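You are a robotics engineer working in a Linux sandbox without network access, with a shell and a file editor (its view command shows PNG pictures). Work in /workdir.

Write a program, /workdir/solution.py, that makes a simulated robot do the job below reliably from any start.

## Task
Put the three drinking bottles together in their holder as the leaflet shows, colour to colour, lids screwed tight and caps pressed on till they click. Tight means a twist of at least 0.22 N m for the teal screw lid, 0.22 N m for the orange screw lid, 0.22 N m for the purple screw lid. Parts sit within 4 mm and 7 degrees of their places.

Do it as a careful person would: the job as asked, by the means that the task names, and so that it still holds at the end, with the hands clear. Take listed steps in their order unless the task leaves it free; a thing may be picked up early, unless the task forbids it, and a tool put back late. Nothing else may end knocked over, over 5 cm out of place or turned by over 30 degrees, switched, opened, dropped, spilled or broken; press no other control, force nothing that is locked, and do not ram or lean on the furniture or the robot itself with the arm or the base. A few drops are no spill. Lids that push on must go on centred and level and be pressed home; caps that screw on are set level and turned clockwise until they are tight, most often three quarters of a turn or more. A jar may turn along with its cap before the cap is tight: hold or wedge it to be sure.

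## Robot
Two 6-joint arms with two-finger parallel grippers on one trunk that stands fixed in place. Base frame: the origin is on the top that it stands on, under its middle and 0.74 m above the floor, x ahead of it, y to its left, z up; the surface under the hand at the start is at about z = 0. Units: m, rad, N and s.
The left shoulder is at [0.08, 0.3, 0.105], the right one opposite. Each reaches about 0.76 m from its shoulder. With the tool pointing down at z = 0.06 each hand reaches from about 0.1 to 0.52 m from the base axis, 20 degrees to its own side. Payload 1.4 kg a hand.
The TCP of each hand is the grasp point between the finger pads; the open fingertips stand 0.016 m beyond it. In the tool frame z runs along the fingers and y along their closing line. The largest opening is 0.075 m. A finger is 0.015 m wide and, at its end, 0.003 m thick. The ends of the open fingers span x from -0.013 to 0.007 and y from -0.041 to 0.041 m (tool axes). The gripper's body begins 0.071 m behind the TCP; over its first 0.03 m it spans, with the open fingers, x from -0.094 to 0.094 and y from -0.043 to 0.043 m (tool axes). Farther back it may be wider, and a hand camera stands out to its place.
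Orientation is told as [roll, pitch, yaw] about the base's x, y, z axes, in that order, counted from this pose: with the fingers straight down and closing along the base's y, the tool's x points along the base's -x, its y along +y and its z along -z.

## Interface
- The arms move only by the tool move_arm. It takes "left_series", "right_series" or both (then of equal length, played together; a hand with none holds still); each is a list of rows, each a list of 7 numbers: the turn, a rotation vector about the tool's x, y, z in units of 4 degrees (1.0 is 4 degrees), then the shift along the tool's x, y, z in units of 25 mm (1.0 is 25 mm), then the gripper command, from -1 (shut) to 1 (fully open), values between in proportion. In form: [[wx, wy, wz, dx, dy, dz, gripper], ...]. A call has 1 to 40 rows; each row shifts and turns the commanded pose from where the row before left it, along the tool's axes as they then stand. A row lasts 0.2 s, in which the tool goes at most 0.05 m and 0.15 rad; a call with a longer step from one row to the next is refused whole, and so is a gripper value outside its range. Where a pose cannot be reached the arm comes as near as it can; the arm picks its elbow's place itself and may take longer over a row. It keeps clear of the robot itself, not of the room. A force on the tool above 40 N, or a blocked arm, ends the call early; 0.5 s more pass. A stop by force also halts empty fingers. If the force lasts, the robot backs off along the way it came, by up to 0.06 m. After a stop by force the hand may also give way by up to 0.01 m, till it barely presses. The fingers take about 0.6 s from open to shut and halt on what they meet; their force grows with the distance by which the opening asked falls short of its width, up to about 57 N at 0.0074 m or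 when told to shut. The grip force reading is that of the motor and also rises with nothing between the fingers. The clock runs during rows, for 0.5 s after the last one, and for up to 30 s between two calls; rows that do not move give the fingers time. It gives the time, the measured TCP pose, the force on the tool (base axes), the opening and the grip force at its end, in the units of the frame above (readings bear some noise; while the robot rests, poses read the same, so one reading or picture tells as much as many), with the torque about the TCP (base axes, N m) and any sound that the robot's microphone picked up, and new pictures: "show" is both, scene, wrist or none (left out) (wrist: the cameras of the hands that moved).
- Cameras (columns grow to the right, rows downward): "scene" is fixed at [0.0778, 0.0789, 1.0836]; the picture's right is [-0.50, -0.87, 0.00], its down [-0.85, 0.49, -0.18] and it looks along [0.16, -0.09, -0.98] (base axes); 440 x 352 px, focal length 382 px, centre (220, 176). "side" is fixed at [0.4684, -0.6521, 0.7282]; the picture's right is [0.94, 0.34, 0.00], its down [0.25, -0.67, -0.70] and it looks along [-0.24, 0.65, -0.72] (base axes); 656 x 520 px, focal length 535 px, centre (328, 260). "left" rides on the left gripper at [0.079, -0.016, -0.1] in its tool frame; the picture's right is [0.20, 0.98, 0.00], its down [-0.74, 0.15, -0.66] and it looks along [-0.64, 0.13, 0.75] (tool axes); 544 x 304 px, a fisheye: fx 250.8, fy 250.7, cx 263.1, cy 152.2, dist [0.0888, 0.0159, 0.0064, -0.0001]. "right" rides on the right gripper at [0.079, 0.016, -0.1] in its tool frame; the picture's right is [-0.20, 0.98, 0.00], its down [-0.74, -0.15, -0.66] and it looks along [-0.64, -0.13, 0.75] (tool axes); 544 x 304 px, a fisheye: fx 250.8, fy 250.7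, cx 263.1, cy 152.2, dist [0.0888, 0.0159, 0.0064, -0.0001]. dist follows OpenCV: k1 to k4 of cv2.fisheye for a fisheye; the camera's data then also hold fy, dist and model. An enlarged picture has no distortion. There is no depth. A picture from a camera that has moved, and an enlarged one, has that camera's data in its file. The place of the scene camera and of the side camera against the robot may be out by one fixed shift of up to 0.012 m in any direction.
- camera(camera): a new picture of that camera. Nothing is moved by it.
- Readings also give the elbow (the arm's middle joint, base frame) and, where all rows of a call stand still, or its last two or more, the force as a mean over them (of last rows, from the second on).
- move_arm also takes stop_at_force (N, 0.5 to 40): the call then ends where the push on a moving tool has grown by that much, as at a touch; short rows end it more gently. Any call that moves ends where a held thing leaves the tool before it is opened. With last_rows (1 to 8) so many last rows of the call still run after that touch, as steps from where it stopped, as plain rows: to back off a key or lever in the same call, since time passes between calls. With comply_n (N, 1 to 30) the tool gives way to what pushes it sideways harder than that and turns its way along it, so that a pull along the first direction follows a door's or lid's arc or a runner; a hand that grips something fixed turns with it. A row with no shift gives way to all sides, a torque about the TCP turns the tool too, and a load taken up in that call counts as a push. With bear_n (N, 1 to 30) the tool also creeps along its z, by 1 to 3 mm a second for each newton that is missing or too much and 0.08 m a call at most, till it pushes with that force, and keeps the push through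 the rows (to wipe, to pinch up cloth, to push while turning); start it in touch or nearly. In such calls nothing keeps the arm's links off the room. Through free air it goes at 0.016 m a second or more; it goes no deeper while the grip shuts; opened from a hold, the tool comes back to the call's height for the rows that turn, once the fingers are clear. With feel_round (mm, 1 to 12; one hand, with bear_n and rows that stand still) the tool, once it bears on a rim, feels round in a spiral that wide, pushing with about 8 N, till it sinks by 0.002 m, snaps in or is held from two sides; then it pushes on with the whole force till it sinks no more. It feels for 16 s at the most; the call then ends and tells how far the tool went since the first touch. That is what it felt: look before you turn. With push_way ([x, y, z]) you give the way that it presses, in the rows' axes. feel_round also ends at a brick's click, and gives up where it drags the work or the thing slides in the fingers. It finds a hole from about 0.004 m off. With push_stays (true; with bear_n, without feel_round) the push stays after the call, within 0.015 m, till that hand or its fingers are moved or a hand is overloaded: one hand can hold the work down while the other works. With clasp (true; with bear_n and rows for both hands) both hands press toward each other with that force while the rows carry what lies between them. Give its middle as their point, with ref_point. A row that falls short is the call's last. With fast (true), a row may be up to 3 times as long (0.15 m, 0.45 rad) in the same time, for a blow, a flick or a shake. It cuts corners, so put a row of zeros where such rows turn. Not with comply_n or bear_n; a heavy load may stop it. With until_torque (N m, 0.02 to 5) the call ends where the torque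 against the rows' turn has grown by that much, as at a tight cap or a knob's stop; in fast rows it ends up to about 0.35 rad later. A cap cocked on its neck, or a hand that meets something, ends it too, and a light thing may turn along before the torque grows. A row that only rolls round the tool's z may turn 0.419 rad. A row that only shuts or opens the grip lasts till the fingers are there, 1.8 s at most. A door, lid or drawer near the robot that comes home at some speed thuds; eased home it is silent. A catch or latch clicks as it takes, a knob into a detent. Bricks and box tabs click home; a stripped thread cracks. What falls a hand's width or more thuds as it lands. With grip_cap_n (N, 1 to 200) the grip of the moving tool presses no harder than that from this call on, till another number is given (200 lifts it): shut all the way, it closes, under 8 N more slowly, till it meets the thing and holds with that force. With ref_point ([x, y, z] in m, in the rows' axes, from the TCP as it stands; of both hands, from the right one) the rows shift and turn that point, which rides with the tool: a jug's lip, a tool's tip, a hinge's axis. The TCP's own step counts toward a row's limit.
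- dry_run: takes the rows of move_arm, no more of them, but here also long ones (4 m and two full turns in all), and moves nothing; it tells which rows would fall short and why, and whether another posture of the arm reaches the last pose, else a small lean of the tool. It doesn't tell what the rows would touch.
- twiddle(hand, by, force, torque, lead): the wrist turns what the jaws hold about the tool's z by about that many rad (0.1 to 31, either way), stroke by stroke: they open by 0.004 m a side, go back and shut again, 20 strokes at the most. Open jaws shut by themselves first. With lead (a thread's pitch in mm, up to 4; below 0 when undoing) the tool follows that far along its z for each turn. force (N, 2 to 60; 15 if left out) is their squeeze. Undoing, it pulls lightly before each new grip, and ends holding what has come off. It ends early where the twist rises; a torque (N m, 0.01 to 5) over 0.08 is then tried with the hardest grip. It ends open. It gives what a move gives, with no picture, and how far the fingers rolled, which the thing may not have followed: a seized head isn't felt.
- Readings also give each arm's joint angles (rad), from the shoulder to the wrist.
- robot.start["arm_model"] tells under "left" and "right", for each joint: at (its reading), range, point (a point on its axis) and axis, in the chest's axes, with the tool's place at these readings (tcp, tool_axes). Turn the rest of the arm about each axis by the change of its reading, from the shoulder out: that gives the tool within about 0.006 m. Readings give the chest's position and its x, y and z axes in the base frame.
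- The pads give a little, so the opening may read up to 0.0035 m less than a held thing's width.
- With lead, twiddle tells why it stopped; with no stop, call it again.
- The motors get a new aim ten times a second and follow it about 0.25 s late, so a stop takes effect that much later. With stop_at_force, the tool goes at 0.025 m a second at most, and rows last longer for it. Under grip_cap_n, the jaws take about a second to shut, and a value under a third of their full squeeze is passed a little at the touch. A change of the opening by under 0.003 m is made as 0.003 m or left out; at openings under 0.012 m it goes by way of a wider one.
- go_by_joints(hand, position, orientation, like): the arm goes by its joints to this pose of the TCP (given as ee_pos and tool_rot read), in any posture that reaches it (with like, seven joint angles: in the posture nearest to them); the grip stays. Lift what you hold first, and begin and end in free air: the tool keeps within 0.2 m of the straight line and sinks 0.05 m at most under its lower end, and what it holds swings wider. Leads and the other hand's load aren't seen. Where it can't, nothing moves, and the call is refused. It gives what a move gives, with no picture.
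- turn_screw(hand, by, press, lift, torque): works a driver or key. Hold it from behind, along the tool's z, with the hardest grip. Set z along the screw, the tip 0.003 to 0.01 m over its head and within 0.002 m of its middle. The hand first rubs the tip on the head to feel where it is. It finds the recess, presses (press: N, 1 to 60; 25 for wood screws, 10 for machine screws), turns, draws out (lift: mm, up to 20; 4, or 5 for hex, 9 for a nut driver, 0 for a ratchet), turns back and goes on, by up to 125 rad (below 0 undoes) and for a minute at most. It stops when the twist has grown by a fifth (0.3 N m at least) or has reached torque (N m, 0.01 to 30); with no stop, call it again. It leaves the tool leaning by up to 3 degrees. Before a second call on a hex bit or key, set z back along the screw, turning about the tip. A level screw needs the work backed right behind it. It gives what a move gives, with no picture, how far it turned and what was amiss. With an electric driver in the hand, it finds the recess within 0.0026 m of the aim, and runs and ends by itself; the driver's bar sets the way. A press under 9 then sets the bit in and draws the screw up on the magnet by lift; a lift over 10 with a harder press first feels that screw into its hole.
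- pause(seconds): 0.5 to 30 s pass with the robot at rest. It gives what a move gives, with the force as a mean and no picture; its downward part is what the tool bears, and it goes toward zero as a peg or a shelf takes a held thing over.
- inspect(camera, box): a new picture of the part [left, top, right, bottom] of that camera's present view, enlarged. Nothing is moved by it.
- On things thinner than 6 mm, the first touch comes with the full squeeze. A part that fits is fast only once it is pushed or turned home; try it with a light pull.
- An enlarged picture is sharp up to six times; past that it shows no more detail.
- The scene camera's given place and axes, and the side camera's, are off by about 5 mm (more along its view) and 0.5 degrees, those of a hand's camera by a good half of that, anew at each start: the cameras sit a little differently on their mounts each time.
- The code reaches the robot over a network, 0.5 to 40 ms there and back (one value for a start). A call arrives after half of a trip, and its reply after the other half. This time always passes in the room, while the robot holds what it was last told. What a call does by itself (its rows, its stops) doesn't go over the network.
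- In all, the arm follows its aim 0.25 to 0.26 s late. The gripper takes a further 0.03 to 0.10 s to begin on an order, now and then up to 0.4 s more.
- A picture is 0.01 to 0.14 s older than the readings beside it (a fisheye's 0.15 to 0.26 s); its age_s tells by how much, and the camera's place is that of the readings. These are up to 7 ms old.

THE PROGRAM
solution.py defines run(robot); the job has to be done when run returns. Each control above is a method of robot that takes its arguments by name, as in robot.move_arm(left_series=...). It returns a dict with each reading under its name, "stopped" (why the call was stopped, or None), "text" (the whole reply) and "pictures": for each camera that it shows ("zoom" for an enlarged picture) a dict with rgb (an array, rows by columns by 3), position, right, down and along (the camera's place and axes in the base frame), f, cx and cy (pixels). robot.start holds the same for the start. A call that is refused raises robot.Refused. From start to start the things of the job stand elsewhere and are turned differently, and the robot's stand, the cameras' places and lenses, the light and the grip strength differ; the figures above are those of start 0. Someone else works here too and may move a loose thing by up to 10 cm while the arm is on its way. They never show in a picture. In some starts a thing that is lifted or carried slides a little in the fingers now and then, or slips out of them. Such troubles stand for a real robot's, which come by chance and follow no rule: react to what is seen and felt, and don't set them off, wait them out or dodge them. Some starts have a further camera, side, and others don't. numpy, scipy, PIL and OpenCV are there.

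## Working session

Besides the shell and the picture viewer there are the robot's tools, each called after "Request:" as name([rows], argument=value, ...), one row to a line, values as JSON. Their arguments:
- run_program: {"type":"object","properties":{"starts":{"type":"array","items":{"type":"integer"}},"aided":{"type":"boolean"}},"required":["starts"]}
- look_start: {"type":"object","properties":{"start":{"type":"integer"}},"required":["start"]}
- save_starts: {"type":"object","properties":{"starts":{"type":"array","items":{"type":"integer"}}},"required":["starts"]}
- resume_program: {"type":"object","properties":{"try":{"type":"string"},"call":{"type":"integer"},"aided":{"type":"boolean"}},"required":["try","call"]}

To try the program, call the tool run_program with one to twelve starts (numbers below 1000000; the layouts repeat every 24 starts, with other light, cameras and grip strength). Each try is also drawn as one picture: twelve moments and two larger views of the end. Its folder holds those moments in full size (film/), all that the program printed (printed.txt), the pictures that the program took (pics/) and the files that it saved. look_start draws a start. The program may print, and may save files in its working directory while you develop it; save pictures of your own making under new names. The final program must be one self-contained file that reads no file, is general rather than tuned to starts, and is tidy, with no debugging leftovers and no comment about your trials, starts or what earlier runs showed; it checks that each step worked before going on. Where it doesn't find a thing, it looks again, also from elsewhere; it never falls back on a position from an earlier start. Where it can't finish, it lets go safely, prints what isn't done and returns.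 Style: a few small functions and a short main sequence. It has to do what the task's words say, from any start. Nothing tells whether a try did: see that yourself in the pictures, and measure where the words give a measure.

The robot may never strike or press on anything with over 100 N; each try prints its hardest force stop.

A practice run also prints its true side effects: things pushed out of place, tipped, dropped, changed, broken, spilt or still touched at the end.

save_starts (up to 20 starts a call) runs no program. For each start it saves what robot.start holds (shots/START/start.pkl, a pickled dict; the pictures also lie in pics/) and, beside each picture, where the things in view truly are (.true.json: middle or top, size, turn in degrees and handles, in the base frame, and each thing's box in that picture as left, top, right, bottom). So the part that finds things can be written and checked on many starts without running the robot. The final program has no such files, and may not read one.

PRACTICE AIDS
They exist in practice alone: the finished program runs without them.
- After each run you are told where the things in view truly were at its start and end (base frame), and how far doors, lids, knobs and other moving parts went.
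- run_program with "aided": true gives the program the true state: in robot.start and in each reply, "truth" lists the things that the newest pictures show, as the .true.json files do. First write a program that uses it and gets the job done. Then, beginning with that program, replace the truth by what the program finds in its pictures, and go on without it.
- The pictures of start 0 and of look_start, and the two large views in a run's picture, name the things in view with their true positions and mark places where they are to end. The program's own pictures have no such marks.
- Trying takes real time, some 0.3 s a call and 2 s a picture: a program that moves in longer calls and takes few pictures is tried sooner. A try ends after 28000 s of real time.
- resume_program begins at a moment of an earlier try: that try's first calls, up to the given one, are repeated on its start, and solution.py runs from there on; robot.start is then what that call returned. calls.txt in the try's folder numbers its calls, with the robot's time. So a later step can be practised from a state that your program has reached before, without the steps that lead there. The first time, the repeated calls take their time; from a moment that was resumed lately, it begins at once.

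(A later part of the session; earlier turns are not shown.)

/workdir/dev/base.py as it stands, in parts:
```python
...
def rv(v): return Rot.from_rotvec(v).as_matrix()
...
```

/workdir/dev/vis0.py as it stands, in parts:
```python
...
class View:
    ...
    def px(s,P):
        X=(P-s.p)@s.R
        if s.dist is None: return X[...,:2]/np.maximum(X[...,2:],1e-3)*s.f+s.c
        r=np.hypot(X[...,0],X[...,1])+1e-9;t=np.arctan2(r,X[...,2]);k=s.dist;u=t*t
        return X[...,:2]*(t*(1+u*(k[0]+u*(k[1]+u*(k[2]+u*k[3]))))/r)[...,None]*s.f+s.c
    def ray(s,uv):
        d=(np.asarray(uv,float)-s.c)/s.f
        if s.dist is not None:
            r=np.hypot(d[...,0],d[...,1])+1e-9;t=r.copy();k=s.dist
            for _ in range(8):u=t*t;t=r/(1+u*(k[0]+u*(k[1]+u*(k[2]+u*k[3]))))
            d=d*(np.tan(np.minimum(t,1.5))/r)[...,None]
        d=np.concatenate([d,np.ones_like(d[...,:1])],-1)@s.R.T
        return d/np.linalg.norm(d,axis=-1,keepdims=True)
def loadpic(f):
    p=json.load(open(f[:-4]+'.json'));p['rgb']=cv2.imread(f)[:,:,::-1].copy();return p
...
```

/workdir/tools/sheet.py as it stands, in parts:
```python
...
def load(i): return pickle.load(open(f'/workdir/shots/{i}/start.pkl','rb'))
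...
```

Request:
run_program(starts=[0,2,4,7,11,15,16,19,21,23], aided=true)

```text
start 0: the program crashed; ended at 6 s after 11 calls; force stops 0; side effects: none; picture: runs/009_start0/film.png
truly, at the start (base frame, m): teal drinking bottle middle [0.395, 0.193, 0.065], turned 21.0 degrees; white fruit basket middle [0.22, 0.459, 0.037], turned -73.0 degrees; white straw middle [0.46, -0.206, 0.083], turned -90.0 degrees; orange drinking bottle middle [0.166, 0.126, 0.029], turned 93.0 degrees; white fruit basket middle [0.242, 0.305, 0.045], turned 57.0 degrees; white straw middle [0.46, -0.282, 0.083], turned -90.0 degrees; purple drinking bottle middle [0.494, 0.091, 0.029], turned 176.0 degrees; white fruit basket middle [0.499, 0.399, 0.045], turned -85.0 degrees; white straw middle [0.46, -0.358, 0.083], turned -90.0 degrees; teal screw lid middle [0.354, -0.354, 0.026], turned 180.0 degrees; teal dust cap middle [0.251, -0.355, 0.026], turned 26.0 degrees; orange screw lid middle [0.364, -0.197, 0.026], turned 145.0 degrees; orange dust cap middle [0.21, -0.2, 0.022], turned -46.0 degrees; purple screw lid middle [0.373, -0.282, 0.026], turned -90.0 degrees; purple dust cap middle [0.172, -0.287, 0.018], turned -92.0 degrees; grey bottle board middle [0.368, 0.298, 0.025], turned -90.0 degrees
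truly, at the end (base frame, m): teal drinking bottle middle [0.395, 0.193, 0.065], turned 21.0 degrees; white fruit basket middle [0.22, 0.459, 0.037], turned -73.0 degrees; white straw middle [0.46, -0.206, 0.083], turned -90.0 degrees; orange drinking bottle middle [0.166, 0.126, 0.029], turned 93.0 degrees; white fruit basket middle [0.242, 0.305, 0.045], turned 57.0 degrees; white straw middle [0.46, -0.282, 0.083], turned -90.0 degrees; purple drinking bottle middle [0.494, 0.091, 0.029], turned 176.0 degrees; white fruit basket middle [0.499, 0.399, 0.045], turned -85.0 degrees; white straw middle [0.46, -0.358, 0.083], turned -90.0 degrees; teal screw lid middle [0.354, -0.354, 0.026], turned 180.0 degrees; teal dust cap middle [0.251, -0.355, 0.026], turned 26.0 degrees; orange screw lid middle [0.364, -0.197, 0.026], turned 145.0 degrees; orange dust cap middle [0.21, -0.2, 0.022], turned -46.0 degrees; purple screw lid middle [0.373, -0.282, 0.026], turned -90.0 degrees; purple dust cap middle [0.172, -0.287, 0.018], turned -92.0 degrees; grey bottle board middle [0.368, 0.298, 0.025], turned -90.0 degrees
Traceback (most recent call last):
  File "solution.py", line 553, in run
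    h=np.array([t for n,t in T.items() if 'holder' in n][0]['centre']);h[2]=.03
               ~~~~~~~~~~~~~~~~~~~~~~~~~~~~~~~~~~~~~~~~~^^^
IndexError: list index out of range

start 2: the program crashed; ended at 6 s after 11 calls; force stops 0; side effects: none; picture: runs/009_start2/film.png
truly, at the start (base frame, m): teal drinking bottle middle [0.383, 0.354, 0.065], turned 36.0 degrees; white fruit basket middle [0.275, 0.514, 0.037], turned -124.0 degrees; white straw middle [0.46, -0.151, 0.083], turned -89.0 degrees; orange drinking bottle middle [0.525, 0.138, 0.029], turned 174.0 degrees; white fruit basket middle [0.306, 0.348, 0.045], turned -90.0 degrees; white straw middle [0.46, -0.228, 0.083], turned -89.0 degrees; purple drinking bottle middle [0.424, 0.454, 0.065], turned 25.0 degrees; white fruit basket middle [0.248, 0.235, 0.045], turned 6.0 degrees; white straw middle [0.461, -0.302, 0.083], turned -91.0 degrees; teal screw lid middle [0.32, -0.268, 0.026], turned -49.0 degrees; teal dust cap middle [0.222, -0.337, 0.022], turned 103.0 degrees; orange screw lid middle [0.52, -0.288, 0.024], turned 161.0 degrees; orange dust cap middle [0.235, -0.211, 0.026], turned -172.0 degrees; purple screw lid middle [0.363, -0.165, 0.026], turned -59.0 degrees; purple dust cap middle [0.283, -0.154, 0.026], turned -89.0 degrees; grey straw board middle [0.369, -0.229, 0.027], turned -89.0 degrees
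truly, at the end (base frame, m): teal drinking bottle middle [0.383, 0.354, 0.065], turned 36.0 degrees; white fruit basket middle [0.275, 0.514, 0.037], turned -124.0 degrees; white straw middle [0.46, -0.152, 0.083], turned -89.0 degrees; orange drinking bottle middle [0.525, 0.138, 0.029], turned 174.0 degrees; white fruit basket middle [0.306, 0.348, 0.045], turned -90.0 degrees; white straw middle [0.46, -0.228, 0.083], turned -89.0 degrees; purple drinking bottle middle [0.424, 0.454, 0.065], turned 25.0 degrees; white fruit basket middle [0.248, 0.235, 0.045], turned 6.0 degrees; white straw middle [0.461, -0.302, 0.083], turned -91.0 degrees; teal screw lid middle [0.32, -0.268, 0.026], turned -49.0 degrees; teal dust cap middle [0.222, -0.337, 0.022], turned 103.0 degrees; orange screw lid middle [0.52, -0.288, 0.024], turned 161.0 degrees; orange dust cap middle [0.235, -0.211, 0.026], turned -172.0 degrees; purple screw lid middle [0.363, -0.165, 0.026], turned -59.0 degrees; purple dust cap middle [0.283, -0.154, 0.026], turned -89.0 degrees; grey bottle board middle [0.368, 0.348, 0.025], turned -90.0 degrees
Traceback (most recent call last):
  File "solution.py", line 553, in run
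    h=np.array([t for n,t in T.items() if 'holder' in n][0]['centre']);h[2]=.03
               ~~~~~~~~~~~~~~~~~~~~~~~~~~~~~~~~~~~~~~~~~^^^
IndexError: list index out of range

start 4: the program crashed; ended at 7 s after 11 calls; force stops 0; side effects: none; picture: runs/009_start4/film.png
truly, at the start (base frame, m): teal drinking bottle middle [0.581, 0.463, 0.029], turned -93.0 degrees; white fruit basket middle [0.173, 0.428, 0.037], turned -155.0 degrees; white straw middle [0.456, -0.107, 0.083], turned -89.0 degrees; orange drinking bottle middle [0.477, 0.291, 0.065], turned -101.0 degrees; white fruit basket middle [0.248, 0.398, 0.045], turned 88.0 degrees; white straw middle [0.457, -0.183, 0.083], turned -89.0 degrees; purple drinking bottle middle [0.398, 0.502, 0.065], turned -95.0 degrees; white fruit basket middle [0.255, 0.214, 0.021], turned 1.0 degrees; white straw middle [0.46, -0.259, 0.083], turned -92.0 degrees; teal screw lid middle [0.358, -0.283, 0.026], turned 164.0 degrees; teal dust cap middle [0.245, -0.26, 0.026], turned -167.0 degrees; orange screw lid middle [0.368, -0.081, 0.026], turned -14.0 degrees; orange dust cap middle [0.214, -0.177, 0.023], turned 117.0 degrees; purple screw lid middle [0.518, -0.224, 0.023], turned 120.0 degrees; purple dust cap middle [0.294, -0.122, 0.026], turned -127.0 degrees; grey straw board middle [0.365, -0.184, 0.027], turned -89.0 degrees
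truly, at the end (base frame, m): teal drinking bottle middle [0.581, 0.463, 0.029], turned -93.0 degrees; white fruit basket middle [0.173, 0.428, 0.037], turned -155.0 degrees; white straw middle [0.456, -0.107, 0.083], turned -89.0 degrees; orange drinking bottle middle [0.477, 0.291, 0.065], turned -101.0 degrees; white fruit basket middle [0.248, 0.398, 0.045], turned 88.0 degrees; white straw middle [0.457, -0.183, 0.083], turned -89.0 degrees; purple drinking bottle middle [0.398, 0.502, 0.065], turned -95.0 degrees; white fruit basket middle [0.255, 0.214, 0.021], turned 1.0 degrees; white straw middle [0.46, -0.259, 0.083], turned -92.0 degrees; teal screw lid middle [0.358, -0.283, 0.026], turned 164.0 degrees; teal dust cap middle [0.245, -0.26, 0.026], turned -167.0 degrees; orange screw lid middle [0.368, -0.081, 0.026], turned -14.0 degrees; orange dust cap middle [0.214, -0.177, 0.023], turned 117.0 degrees; purple screw lid middle [0.518, -0.224, 0.023], turned 120.0 degrees; purple dust cap middle [0.294, -0.122, 0.026], turned -127.0 degrees; grey bottle board middle [0.368, 0.398, 0.025], turned -90.0 degrees
Traceback (most recent call last):
  File "solution.py", line 553, in run
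    h=np.array([t for n,t in T.items() if 'holder' in n][0]['centre']);h[2]=.03
               ~~~~~~~~~~~~~~~~~~~~~~~~~~~~~~~~~~~~~~~~~^^^
IndexError: list index out of range

start 7: the program ran to its end; ended at 32 s after 27 calls; force stops 0; side effects: none; picture: runs/009_start7/film.png
truly, at the start (base frame, m): teal drinking bottle middle [0.368, 0.458, 0.065], turned 177.0 degrees; white fruit basket middle [0.265, 0.63, 0.037], turned -90.0 degrees; white straw middle [0.401, 0.007, 0.083], turned -87.0 degrees; orange drinking bottle middle [0.465, 0.3, 0.029], turned -177.0 degrees; white fruit basket middle [0.193, 0.589, 0.045], turned -177.0 degrees; white straw middle [0.405, -0.069, 0.083], turned -87.0 degrees; purple drinking bottle middle [0.357, 0.598, 0.065], turned 103.0 degrees; white fruit basket middle [0.197, 0.296, 0.021], turned -178.0 degrees; white straw middle [0.409, -0.145, 0.083], turned -87.0 degrees; teal screw lid middle [0.467, -0.126, 0.024], turned 15.0 degrees; teal dust cap middle [0.178, -0.212, 0.022], turned -66.0 degrees; orange screw lid middle [0.339, 0.015, 0.026], turned -154.0 degrees; orange dust cap middle [0.229, -0.078, 0.026], turned -87.0 degrees; purple screw lid middle [0.343, -0.079, 0.026], turned 90.0 degrees; purple dust cap middle [0.181, -0.025, 0.026], turned -10.0 degrees; wooden bottle holder middle [0.29, 0.208, 0.017], turned -90.0 degrees
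truly, at the end (base frame, m): teal drinking bottle middle [0.368, 0.458, 0.065], turned 177.0 degrees; white fruit basket middle [0.265, 0.63, 0.037], turned -90.0 degrees; white straw middle [0.401, 0.007, 0.083], turned -87.0 degrees; orange drinking bottle middle [0.465, 0.3, 0.029], turned -177.0 degrees; white fruit basket middle [0.193, 0.589, 0.045], turned -177.0 degrees; white straw middle [0.405, -0.069, 0.083], turned -87.0 degrees; purple drinking bottle middle [0.357, 0.598, 0.065], turned 103.0 degrees; white fruit basket middle [0.197, 0.296, 0.021], turned -178.0 degrees; white straw middle [0.409, -0.145, 0.083], turned -87.0 degrees; teal screw lid middle [0.467, -0.126, 0.024], turned 15.0 degrees; teal dust cap middle [0.178, -0.212, 0.022], turned -66.0 degrees; orange screw lid middle [0.339, 0.015, 0.026], turned -154.0 degrees; orange dust cap middle [0.229, -0.078, 0.026], turned -87.0 degrees; purple screw lid middle [0.343, -0.079, 0.026], turned 90.0 degrees; purple dust cap middle [0.181, -0.025, 0.026], turned -10.0 degrees; wooden bottle holder middle [0.29, 0.208, 0.017], turned -90.0 degrees

start 11: the program crashed; ended at 7 s after 11 calls; force stops 0; side effects: none; picture: runs/009_start11/film.png
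truly, at the start (base frame, m): teal drinking bottle middle [0.372, 0.493, 0.065], turned -179.0 degrees; white fruit basket middle [0.219, 0.51, 0.037], turned 1.0 degrees; white straw middle [0.472, -0.089, 0.083], turned -92.0 degrees; orange drinking bottle middle [0.475, 0.311, 0.065], turned -26.0 degrees; white fruit basket middle [0.242, 0.388, 0.045], turned 122.0 degrees; white straw middle [0.47, -0.165, 0.083], turned -92.0 degrees; purple drinking bottle middle [0.587, 0.345, 0.028], turned 83.0 degrees; white fruit basket middle [0.358, 0.35, 0.045], turned 157.0 degrees; white straw middle [0.467, -0.241, 0.083], turned -91.0 degrees; teal screw lid middle [0.32, -0.246, 0.026], turned -86.0 degrees; teal dust cap middle [0.198, -0.281, 0.018], turned -86.0 degrees; orange screw lid middle [0.395, -0.276, 0.026], turned -5.0 degrees; orange dust cap middle [0.157, -0.212, 0.018], turned -127.0 degrees; purple screw lid middle [0.383, -0.162, 0.026], turned -92.0 degrees; purple dust cap middle [0.159, -0.11, 0.018], turned 36.0 degrees; grey straw board middle [0.378, -0.162, 0.027], turned -92.0 degrees
truly, at the end (base frame, m): teal drinking bottle middle [0.372, 0.493, 0.065], turned -179.0 degrees; white fruit basket middle [0.219, 0.51, 0.037], turned 1.0 degrees; white straw middle [0.472, -0.089, 0.083], turned -92.0 degrees; orange drinking bottle middle [0.475, 0.311, 0.065], turned -26.0 degrees; white fruit basket middle [0.242, 0.388, 0.045], turned 122.0 degrees; white straw middle [0.47, -0.165, 0.083], turned -92.0 degrees; purple drinking bottle middle [0.587, 0.345, 0.028], turned 83.0 degrees; white fruit basket middle [0.358, 0.35, 0.045], turned 157.0 degrees; white straw middle [0.467, -0.241, 0.083], turned -91.0 degrees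; teal screw lid middle [0.32, -0.246, 0.026], turned -86.0 degrees; teal dust cap middle [0.198, -0.281, 0.018], turned -86.0 degrees; orange screw lid middle [0.395, -0.276, 0.026], turned -5.0 degrees; orange dust cap middle [0.157, -0.212, 0.018], turned -127.0 degrees; purple screw lid middle [0.383, -0.162, 0.026], turned -92.0 degrees; purple dust cap middle [0.159, -0.11, 0.018], turned 36.0 degrees; grey bottle board middle [0.378, 0.398, 0.025], turned -93.0 degrees
Traceback (most recent call last):
  File "solution.py", line 553, in run
    h=np.array([t for n,t in T.items() if 'holder' in n][0]['centre']);h[2]=.03
               ~~~~~~~~~~~~~~~~~~~~~~~~~~~~~~~~~~~~~~~~~^^^
IndexError: list index out of range

start 15: the program crashed; ended at 6 s after 11 calls; force stops 0; side effects: none; picture: runs/009_start15/film.png
truly, at the start (base frame, m): teal drinking bottle middle [0.48, 0.113, 0.065], turned -79.0 degrees; white fruit basket middle [0.294, 0.371, 0.037], turned 97.0 degrees; white straw middle [0.464, -0.289, 0.083], turned -86.0 degrees; orange drinking bottle middle [0.39, 0.102, 0.065], turned 172.0 degrees; white fruit basket middle [0.162, 0.184, 0.037], turned 111.0 degrees; white straw middle [0.469, -0.365, 0.083], turned -86.0 degrees; purple drinking bottle middle [0.452, 0.303, 0.065], turned -2.0 degrees; white fruit basket middle [0.582, 0.215, 0.021], turned -90.0 degrees; white straw middle [0.474, -0.441, 0.083], turned -86.0 degrees; teal screw lid middle [0.388, -0.446, 0.026], turned -86.0 degrees; teal dust cap middle [0.147, -0.319, 0.018], turned 171.0 degrees; orange screw lid middle [0.377, -0.295, 0.026], turned -86.0 degrees; orange dust cap middle [0.29, -0.306, 0.026], turned 153.0 degrees; purple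 screw lid middle [0.359, -0.378, 0.026], turned 99.0 degrees; purple dust cap middle [0.233, -0.394, 0.024], turned -3.0 degrees; grey bottle board middle [0.373, 0.21, 0.025], turned -88.0 degrees
truly, at the end (base frame, m): teal drinking bottle middle [0.48, 0.113, 0.065], turned -79.0 degrees; white fruit basket middle [0.294, 0.371, 0.037], turned 97.0 degrees; white straw middle [0.464, -0.289, 0.083], turned -86.0 degrees; orange drinking bottle middle [0.39, 0.102, 0.065], turned 172.0 degrees; white fruit basket middle [0.162, 0.184, 0.037], turned 111.0 degrees; white straw middle [0.469, -0.365, 0.083], turned -86.0 degrees; purple drinking bottle middle [0.452, 0.303, 0.065], turned -2.0 degrees; white fruit basket middle [0.582, 0.215, 0.021], turned -90.0 degrees; white straw middle [0.474, -0.441, 0.083], turned -86.0 degrees; teal screw lid middle [0.388, -0.446, 0.026], turned -86.0 degrees; teal dust cap middle [0.147, -0.319, 0.018], turned 171.0 degrees; orange screw lid middle [0.377, -0.295, 0.026], turned -86.0 degrees; orange dust cap middle [0.29, -0.306, 0.026], turned 153.0 degrees; purple screw lid middle [0.359, -0.378, 0.026], turned 99.0 degrees; purple dust cap middle [0.233, -0.394, 0.024], turned -3.0 degrees; grey straw board middle [0.377, -0.371, 0.027], turned -86.0 degrees
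Traceback (most recent call last):
  File "solution.py", line 553, in run
    h=np.array([t for n,t in T.items() if 'holder' in n][0]['centre']);h[2]=.03
               ~~~~~~~~~~~~~~~~~~~~~~~~~~~~~~~~~~~~~~~~~^^^
IndexError: list index out of range

start 16: the program ran to its end; ended at 30 s after 27 calls; force stops 0; side effects: none; picture: runs/009_start16/film.png
truly, at the start (base frame, m): teal drinking bottle middle [0.382, 0.502, 0.065], turned 2.0 degrees; white fruit basket middle [0.169, 0.456, 0.037], turned 72.0 degrees; white straw middle [0.47, 0.01, 0.083], turned -88.0 degrees; orange drinking bottle middle [0.483, 0.401, 0.065], turned -23.0 degrees; white fruit basket middle [0.189, 0.611, 0.037], turned 82.0 degrees; white straw middle [0.473, -0.066, 0.083], turned -88.0 degrees; purple drinking bottle middle [0.401, 0.69, 0.029], turned -4.0 degrees; white fruit basket middle [0.595, 0.542, 0.021], turned -93.0 degrees; white straw middle [0.475, -0.142, 0.083], turned -88.0 degrees; teal screw lid middle [0.405, -0.175, 0.026], turned -78.0 degrees; teal dust cap middle [0.173, -0.044, 0.018], turned -60.0 degrees; orange screw lid middle [0.407, 0.014, 0.026], turned 174.0 degrees; orange dust cap middle [0.113, -0.141, 0.018], turned 24.0 degrees; purple screw lid middle [0.386, -0.069, 0.026], turned -88.0 degrees; purple dust cap middle [0.27, -0.094, 0.026], turned -68.0 degrees; grey bottle board middle [0.368, 0.498, 0.025], turned -90.0 degrees
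truly, at the end (base frame, m): teal drinking bottle middle [0.382, 0.502, 0.065], turned 2.0 degrees; white fruit basket middle [0.169, 0.456, 0.037], turned 72.0 degrees; white straw middle [0.47, 0.01, 0.083], turned -88.0 degrees; orange drinking bottle middle [0.483, 0.401, 0.065], turned -23.0 degrees; white fruit basket middle [0.189, 0.611, 0.037], turned 82.0 degrees; white straw middle [0.473, -0.066, 0.083], turned -88.0 degrees; purple drinking bottle middle [0.401, 0.69, 0.029], turned -4.0 degrees; white fruit basket middle [0.595, 0.542, 0.021], turned -93.0 degrees; white straw middle [0.475, -0.142, 0.083], turned -88.0 degrees; teal screw lid middle [0.405, -0.175, 0.026], turned -78.0 degrees; teal dust cap middle [0.173, -0.044, 0.018], turned -60.0 degrees; orange screw lid middle [0.407, 0.014, 0.026], turned 174.0 degrees; orange dust cap middle [0.113, -0.141, 0.018], turned 24.0 degrees; purple screw lid middle [0.386, -0.069, 0.026], turned -88.0 degrees; purple dust cap middle [0.27, -0.094, 0.026], turned -68.0 degrees; yellow tube plug middle [0.197, -0.462, 0.008], turned -90.0 degrees

start 19: the program crashed; ended at 5 s after 11 calls; force stops 0; side effects: none; picture: runs/009_start19/film.png
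truly, at the start (base frame, m): teal drinking bottle middle [0.378, 0.398, 0.065], turned -90.0 degrees; white fruit basket middle [0.237, 0.56, 0.037], turned 169.0 degrees; white straw middle [0.41, -0.106, 0.083], turned -90.0 degrees; orange drinking bottle middle [0.336, 0.301, 0.065], turned -106.0 degrees; white fruit basket middle [0.125, 0.42, 0.037], turned 76.0 degrees; white straw middle [0.41, -0.182, 0.083], turned -90.0 degrees; purple drinking bottle middle [0.403, 0.604, 0.029], turned 4.0 degrees; white fruit basket middle [0.52, 0.386, 0.022], turned 51.0 degrees; white straw middle [0.41, -0.258, 0.083], turned -90.0 degrees; teal screw lid middle [0.277, -0.308, 0.024], turned -76.0 degrees; teal dust cap middle [0.217, -0.185, 0.026], turned 153.0 degrees; orange screw lid middle [0.323, -0.106, 0.026], turned -90.0 degrees; orange dust cap middle [0.003, -0.178, 0.018], turned 89.0 degrees; purple screw lid middle [0.323, -0.182, 0.026], turned -90.0 degrees; purple dust cap middle [0.245, -0.121, 0.026], turned -170.0 degrees; grey straw board middle [0.318, -0.182, 0.027], turned -90.0 degrees
truly, at the end (base frame, m): teal drinking bottle middle [0.378, 0.398, 0.065], turned -90.0 degrees; white fruit basket middle [0.237, 0.56, 0.037], turned 169.0 degrees; white straw middle [0.41, -0.106, 0.083], turned -90.0 degrees; orange drinking bottle middle [0.336, 0.301, 0.065], turned -106.0 degrees; white fruit basket middle [0.125, 0.42, 0.037], turned 76.0 degrees; white straw middle [0.41, -0.182, 0.083], turned -90.0 degrees; purple drinking bottle middle [0.403, 0.604, 0.029], turned 4.0 degrees; white fruit basket middle [0.52, 0.386, 0.022], turned 51.0 degrees; white straw middle [0.41, -0.258, 0.083], turned -90.0 degrees; teal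 screw lid middle [0.277, -0.308, 0.024], turned -76.0 degrees; teal dust cap middle [0.217, -0.185, 0.026], turned 153.0 degrees; orange screw lid middle [0.323, -0.106, 0.026], turned -90.0 degrees; orange dust cap middle [0.003, -0.178, 0.018], turned 89.0 degrees; purple screw lid middle [0.323, -0.182, 0.026], turned -90.0 degrees; purple dust cap middle [0.245, -0.121, 0.026], turned -170.0 degrees; grey straw board middle [0.318, -0.182, 0.027], turned -90.0 degrees
Traceback (most recent call last):
  File "solution.py", line 553, in run
    h=np.array([t for n,t in T.items() if 'holder' in n][0]['centre']);h[2]=.03
               ~~~~~~~~~~~~~~~~~~~~~~~~~~~~~~~~~~~~~~~~~^^^
IndexError: list index out of range

start 21: the program crashed; ended at 6 s after 11 calls; force stops 0; side effects: none; picture: runs/009_start21/film.png
truly, at the start (base frame, m): teal drinking bottle middle [0.438, 0.202, 0.065], turned -88.0 degrees; white fruit basket middle [0.267, 0.37, 0.037], turned -154.0 degrees; white straw middle [0.46, -0.306, 0.083], turned -90.0 degrees; orange drinking bottle middle [0.595, 0.191, 0.029], turned 88.0 degrees; white fruit basket middle [0.261, 0.256, 0.045], turned -135.0 degrees; white straw middle [0.46, -0.382, 0.083], turned -90.0 degrees; purple drinking bottle middle [0.494, 0.304, 0.065], turned 84.0 degrees; white fruit basket middle [0.367, 0.11, 0.045], turned -34.0 degrees; white straw middle [0.46, -0.458, 0.083], turned -90.0 degrees; teal screw lid middle [0.367, -0.504, 0.025], turned 20.0 degrees; teal dust cap middle [0.22, -0.433, 0.024], turned 154.0 degrees; orange screw lid middle [0.373, -0.306, 0.026], turned -90.0 degrees; orange dust cap middle [0.155, -0.468, 0.018], turned 26.0 degrees; purple screw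 lid middle [0.373, -0.382, 0.026], turned -90.0 degrees; purple dust cap middle [0.294, -0.425, 0.026], turned 103.0 degrees; grey bottle board middle [0.378, 0.199, 0.025], turned -88.0 degrees
truly, at the end (base frame, m): teal drinking bottle middle [0.438, 0.202, 0.065], turned -88.0 degrees; white fruit basket middle [0.267, 0.37, 0.037], turned -154.0 degrees; white straw middle [0.46, -0.306, 0.083], turned -90.0 degrees; orange drinking bottle middle [0.595, 0.191, 0.029], turned 88.0 degrees; white fruit basket middle [0.261, 0.256, 0.045], turned -135.0 degrees; white straw middle [0.46, -0.382, 0.083], turned -90.0 degrees; purple drinking bottle middle [0.494, 0.304, 0.065], turned 84.0 degrees; white fruit basket middle [0.367, 0.11, 0.045], turned -34.0 degrees; white straw middle [0.46, -0.458, 0.083], turned -90.0 degrees; teal screw lid middle [0.367, -0.504, 0.025], turned 20.0 degrees; teal dust cap middle [0.22, -0.433, 0.024], turned 154.0 degrees; orange screw lid middle [0.373, -0.306, 0.026], turned -90.0 degrees; orange dust cap middle [0.155, -0.468, 0.018], turned 26.0 degrees; purple screw lid middle [0.373, -0.382, 0.026], turned -90.0 degrees; purple dust cap middle [0.294, -0.425, 0.026], turned 103.0 degrees; grey bottle board middle [0.378, 0.199, 0.025], turned -88.0 degrees
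Traceback (most recent call last):
  File "solution.py", line 553, in run
    h=np.array([t for n,t in T.items() if 'holder' in n][0]['centre']);h[2]=.03
               ~~~~~~~~~~~~~~~~~~~~~~~~~~~~~~~~~~~~~~~~~^^^
IndexError: list index out of range

start 23: the program crashed; ended at 6 s after 11 calls; force stops 0; side effects: none; picture: runs/009_start23/film.png
truly, at the start (base frame, m): teal drinking bottle middle [0.493, 0.281, 0.065], turned 140.0 degrees; white fruit basket middle [0.174, 0.34, 0.037], turned -80.0 degrees; white straw middle [0.46, -0.213, 0.083], turned -89.0 degrees; orange drinking bottle middle [0.39, 0.195, 0.065], turned 170.0 degrees; white fruit basket middle [0.306, 0.298, 0.045], turned -90.0 degrees; white straw middle [0.461, -0.289, 0.083], turned -89.0 degrees; purple drinking bottle middle [0.385, 0.332, 0.065], turned 160.0 degrees; white fruit basket middle [0.259, 0.213, 0.045], turned 33.0 degrees; white straw middle [0.461, -0.367, 0.083], turned -87.0 degrees; teal screw lid middle [0.354, -0.384, 0.026], turned -50.0 degrees; teal dust cap middle [0.22, -0.277, 0.023], turned -57.0 degrees; orange screw lid middle [0.397, -0.248, 0.026], turned 139.0 degrees; orange dust cap middle [0.224, -0.376, 0.024], turned -136.0 degrees; purple screw lid middle [0.518, -0.309, 0.024], turned 94.0 degrees; purple dust cap middle [0.283, -0.215, 0.026], turned -89.0 degrees; grey bottle board middle [0.368, 0.298, 0.025], turned -90.0 degrees
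truly, at the end (base frame, m): teal drinking bottle middle [0.493, 0.281, 0.065], turned 140.0 degrees; white fruit basket middle [0.174, 0.34, 0.037], turned -80.0 degrees; white straw middle [0.46, -0.213, 0.083], turned -89.0 degrees; orange drinking bottle middle [0.39, 0.195, 0.065], turned 170.0 degrees; white fruit basket middle [0.306, 0.298, 0.045], turned -90.0 degrees; white straw middle [0.461, -0.289, 0.083], turned -89.0 degrees; purple drinking bottle middle [0.385, 0.332, 0.065], turned 160.0 degrees; white fruit basket middle [0.259, 0.213, 0.045], turned 33.0 degrees; white straw middle [0.461, -0.367, 0.083], turned -87.0 degrees; teal screw lid middle [0.354, -0.384, 0.026], turned -50.0 degrees; teal dust cap middle [0.22, -0.277, 0.023], turned -57.0 degrees; orange screw lid middle [0.397, -0.248, 0.026], turned 139.0 degrees; orange dust cap middle [0.224, -0.376, 0.024], turned -136.0 degrees; purple screw lid middle [0.518, -0.309, 0.024], turned 94.0 degrees; purple dust cap middle [0.283, -0.215, 0.026], turned -89.0 degrees; grey bottle board middle [0.368, 0.298, 0.025], turned -90.0 degrees
Traceback (most recent call last):
  File "solution.py", line 553, in run
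    h=np.array([t for n,t in T.items() if 'holder' in n][0]['centre']);h[2]=.03
               ~~~~~~~~~~~~~~~~~~~~~~~~~~~~~~~~~~~~~~~~~^^^
IndexError: list index out of range
```

```bash
cd /workdir; python - <<'E'
import pickle,numpy as np,cv2
out=[]
for r in('009_start11','009_start21'):
    L=pickle.load(open(f'runs/{r}/log.pkl','rb'))
    Z=[x[2]['pictures']['zoom'] for x in L if x[0]=='inspect']
    print([(z['rgb'].shape[:2],z['f'],z['cx'],z['cy']) for z in Z][:5])
    h,w=Z[0]['rgb'].shape[:2]
    out.append(np.vstack([np.hstack([cv2.resize(z['rgb'],(440,352)) for z in Z[k:k+3]]) for k in(0,3,6)])[:,:,::-1])
cv2.imwrite('view/a.png',np.hstack([out[0][:,100:1000],out[1][:,100:1200]]))
E
```

```text
[((352, 440), 946.2, 659.9, 527.9), ((352, 440), 946.7, 220.0, 528.2), ((352, 440), 946.2, -219.9, 527.9), ((352, 440), 945.9, 659.6, 176.0), ((352, 440), 945.9, 220.0, 176.0)]
[((352, 440), 645.7, 659.9, 527.9), ((352, 440), 646.0, 220.0, 528.2), ((352, 440), 645.7, -219.9, 527.9), ((352, 440), 645.4, 659.6, 176.0), ((352, 440), 645.4, 220.0, 176.0)]
```

View /workdir/view/a.png

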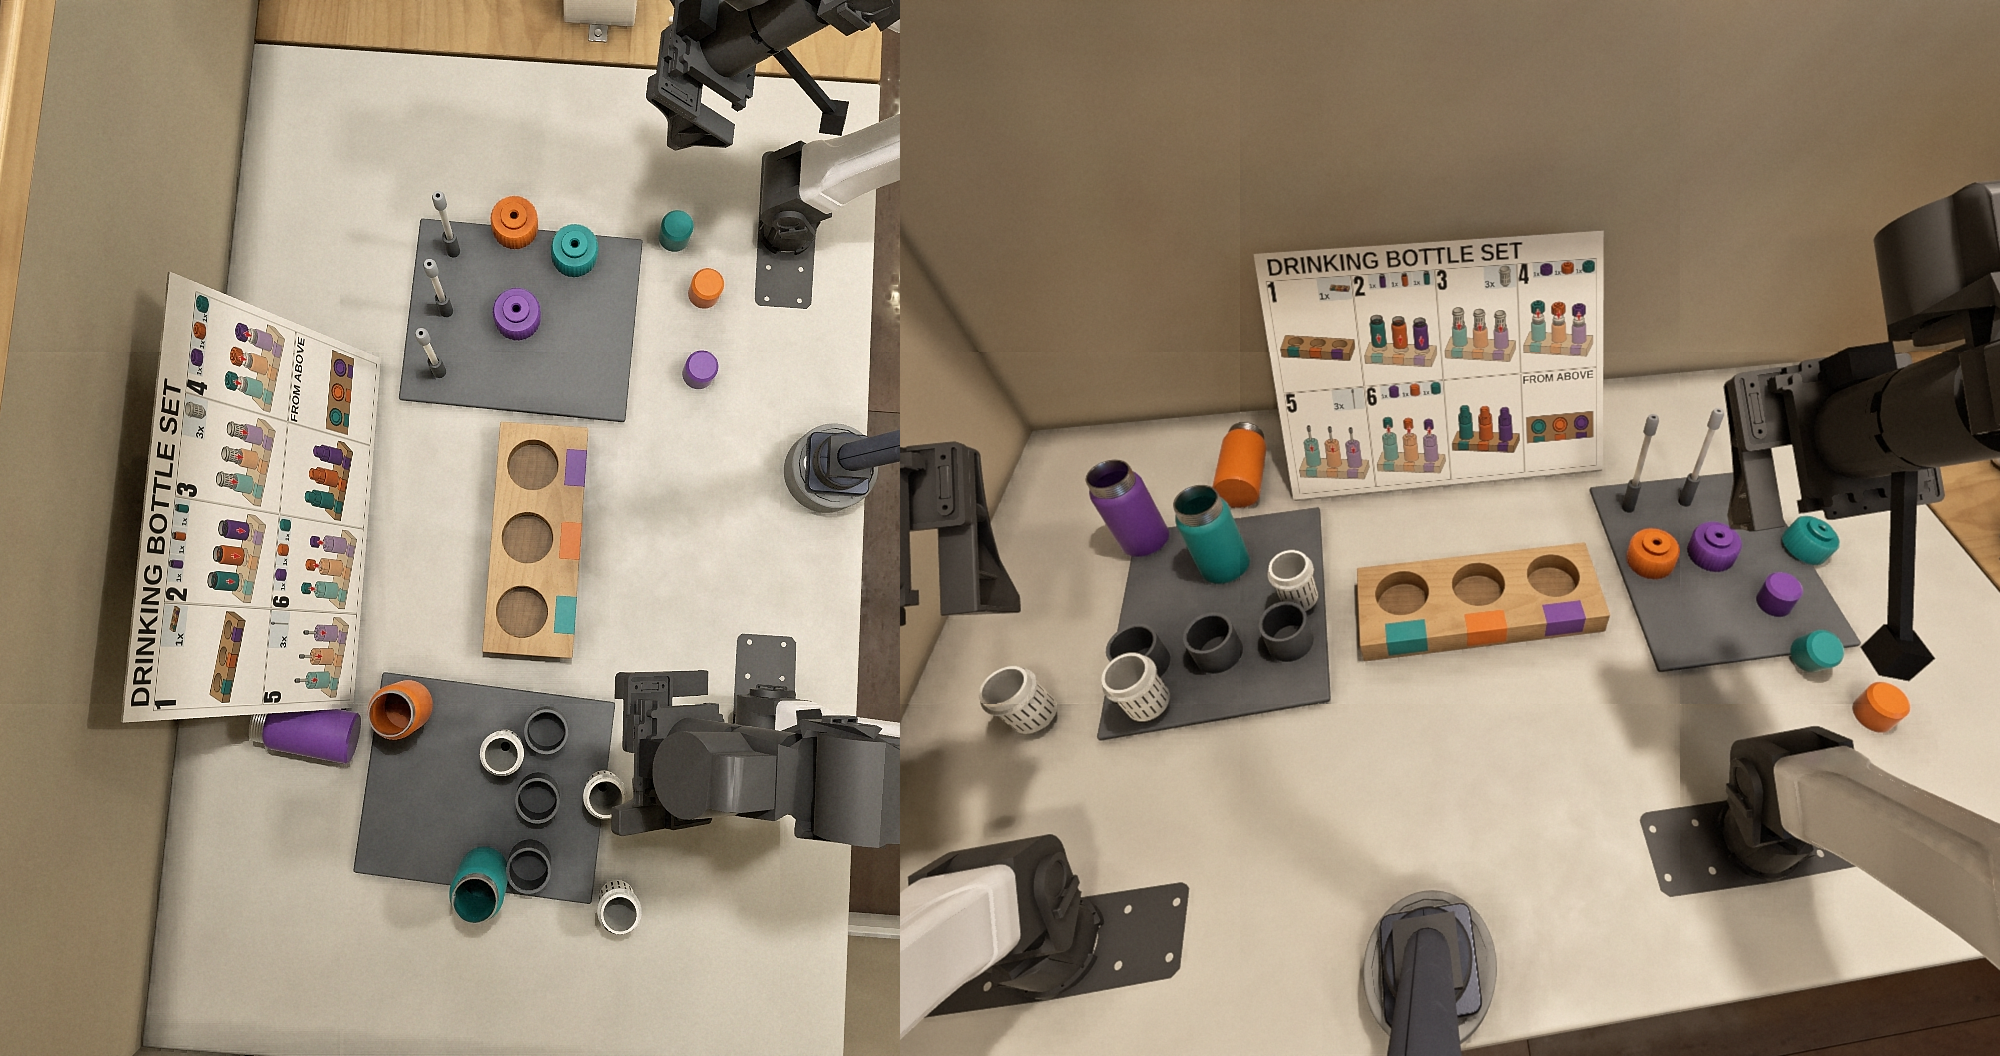

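```bash
cd /workdir/dev; cat > lf.py <<'E'
from vis0 import *
from scipy.optimize import least_squares
v=View(loadpic('../runs/003_start9/pics/005_zoom.png'))
C=np.array([(40,82),(845,76),(746,505),(116,510)])/2-.25
def corners(x):
    R=rv([0,0,x[2]])@rv([0,-x[3],0]);w,h=x[4:6]
    return np.array([x[0],x[1],.002])+np.array([(h,w/2,0),(h,-w/2,0),(0,-w/2,0),(0,w/2,0)])@R.T,R
o=least_squares(lambda x:(v.px(corners(x)[0])-C).ravel(),[.55,.1,0,1,.43,.3]);print(o.x,np.degrees(o.x[2:4]),o.fun.round(1))
P,R=corners(o.x);c=P.mean(0)
for u in [(66,138),(817,133),(737,497),(131,502),(100,339),(775,335),(254,137),(441,135),(628,134)]:
    d=v.ray(np.array(u)/2-.25);p=v.p+d*((c-v.p)@R[:,2])/(d@R[:,2]);print(u,(p-c)@R)
L=pickle.load(open('../runs/009_start21/log.pkl','rb'));Z=[x[2]['pictures']['zoom'] for x in L if x[0]=='inspect']
v=View(Z[0])
for u in [(230,430),(100,640)]:
    d=v.ray(np.array(u));print(v.p-d*v.p[2]/d[2])
L=pickle.load(open('../runs/009_start11/log.pkl','rb'));Z=[x[2]['pictures']['zoom'] for x in L if x[0]=='inspect']
v=View(Z[0])
for u in [(243,1045),(355,44),(950,880)]:
    d=v.ray(np.array(u));print(v.p-d*v.p[2]/d[2])
import glob
S={}
for f in sorted(glob.glob('../runs/00[689]*/log.pkl')):
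    for n,k,r,dt in pickle.load(open(f,'rb')):
        for cam,p in r.get('pictures',{}).items():
            if cam!='zoom' or 'truth' not in r: continue
            v=View(p);im=p['rgb'].astype(np.float32);hsv=cv2.cvtColor(im/255,cv2.COLOR_RGB2HSV)
            g=hsv[...,1]<.4;g&=hsv[...,2]>=np.percentile(hsv[...,2][g],70);wb=np.median(im[g],0)
            hsv=cv2.cvtColor(cv2.blur(im,(3,3))/wb,cv2.COLOR_RGB2HSV)
            for t in r['truth']:
                nm=t['name'].split()
                if nm[-1] not in('lid','cap','bottle','holder'): continue
                u=v.px(np.array(t['centre'])+np.random.randn(30,3)*.005+([-.0,.043,.015] if nm[-1]=='holder' else 0)).astype(int)
                u=u[(u>=0).all(1)&(u<[440,352]).all(1)]
                S.setdefault(nm[0],[]).extend(hsv[u[:,1],u[:,0]])
for k,a in S.items():
    a=np.array(a);a=a[a[:,1]>.15];print(k,len(a),*[np.percentile(a[:,i],[5,15,50,85,95]).round(2) for i in range(3)])
E
python lf.py
```

```text
[0.5539 0.0509 0.0158 1.0374 0.427  0.3027] [ 0.9054 59.4374] [-0.5 -0.2 -0.4  0.2  0.5  0.2  0.6 -0.2]
(66, 138) [0.1192 0.2044 0.    ]
(817, 133) [ 0.1192 -0.2056 -0.    ]
(737, 497) [-0.1438 -0.2055  0.    ]
(131, 502) [-0.1446  0.2033 -0.    ]
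(100, 339) [-0.0125  0.205   0.    ]
(775, 335) [-0.0129 -0.207  -0.    ]
(254, 137) [0.1191 0.1018 0.    ]
(441, 135) [ 0.1195 -0.0003 -0.    ]
(628, 134) [ 0.1194 -0.1024 -0.    ]
[0.7617 0.5251 0.    ]
[0.398  0.5613 0.    ]
[0.7441 0.728  0.    ]
[ 0.7327 -0.4816  0.    ]
[-0.0536  0.4932  0.    ]
teal 916 [171.81 177.77 184.09 185.95 187.99] [0.36 0.46 0.65 0.78 0.86] [0.03 0.2  0.6  0.78 0.83]
orange 951 [10.22 19.52 23.33 25.71 26.74] [0.46 0.61 0.73 0.84 0.9 ] [0.09 0.49 0.98 1.09 1.15]
purple 903 [262.89 266.3  268.42 273.8  283.32] [0.4  0.47 0.55 0.63 0.79] [0.03 0.27 0.75 0.91 0.97]
wooden 40 [25.12 25.41 28.59 31.2  31.33] [0.24 0.31 0.34 0.75 0.8 ] [0.16 0.2  0.47 0.94 0.96]
```

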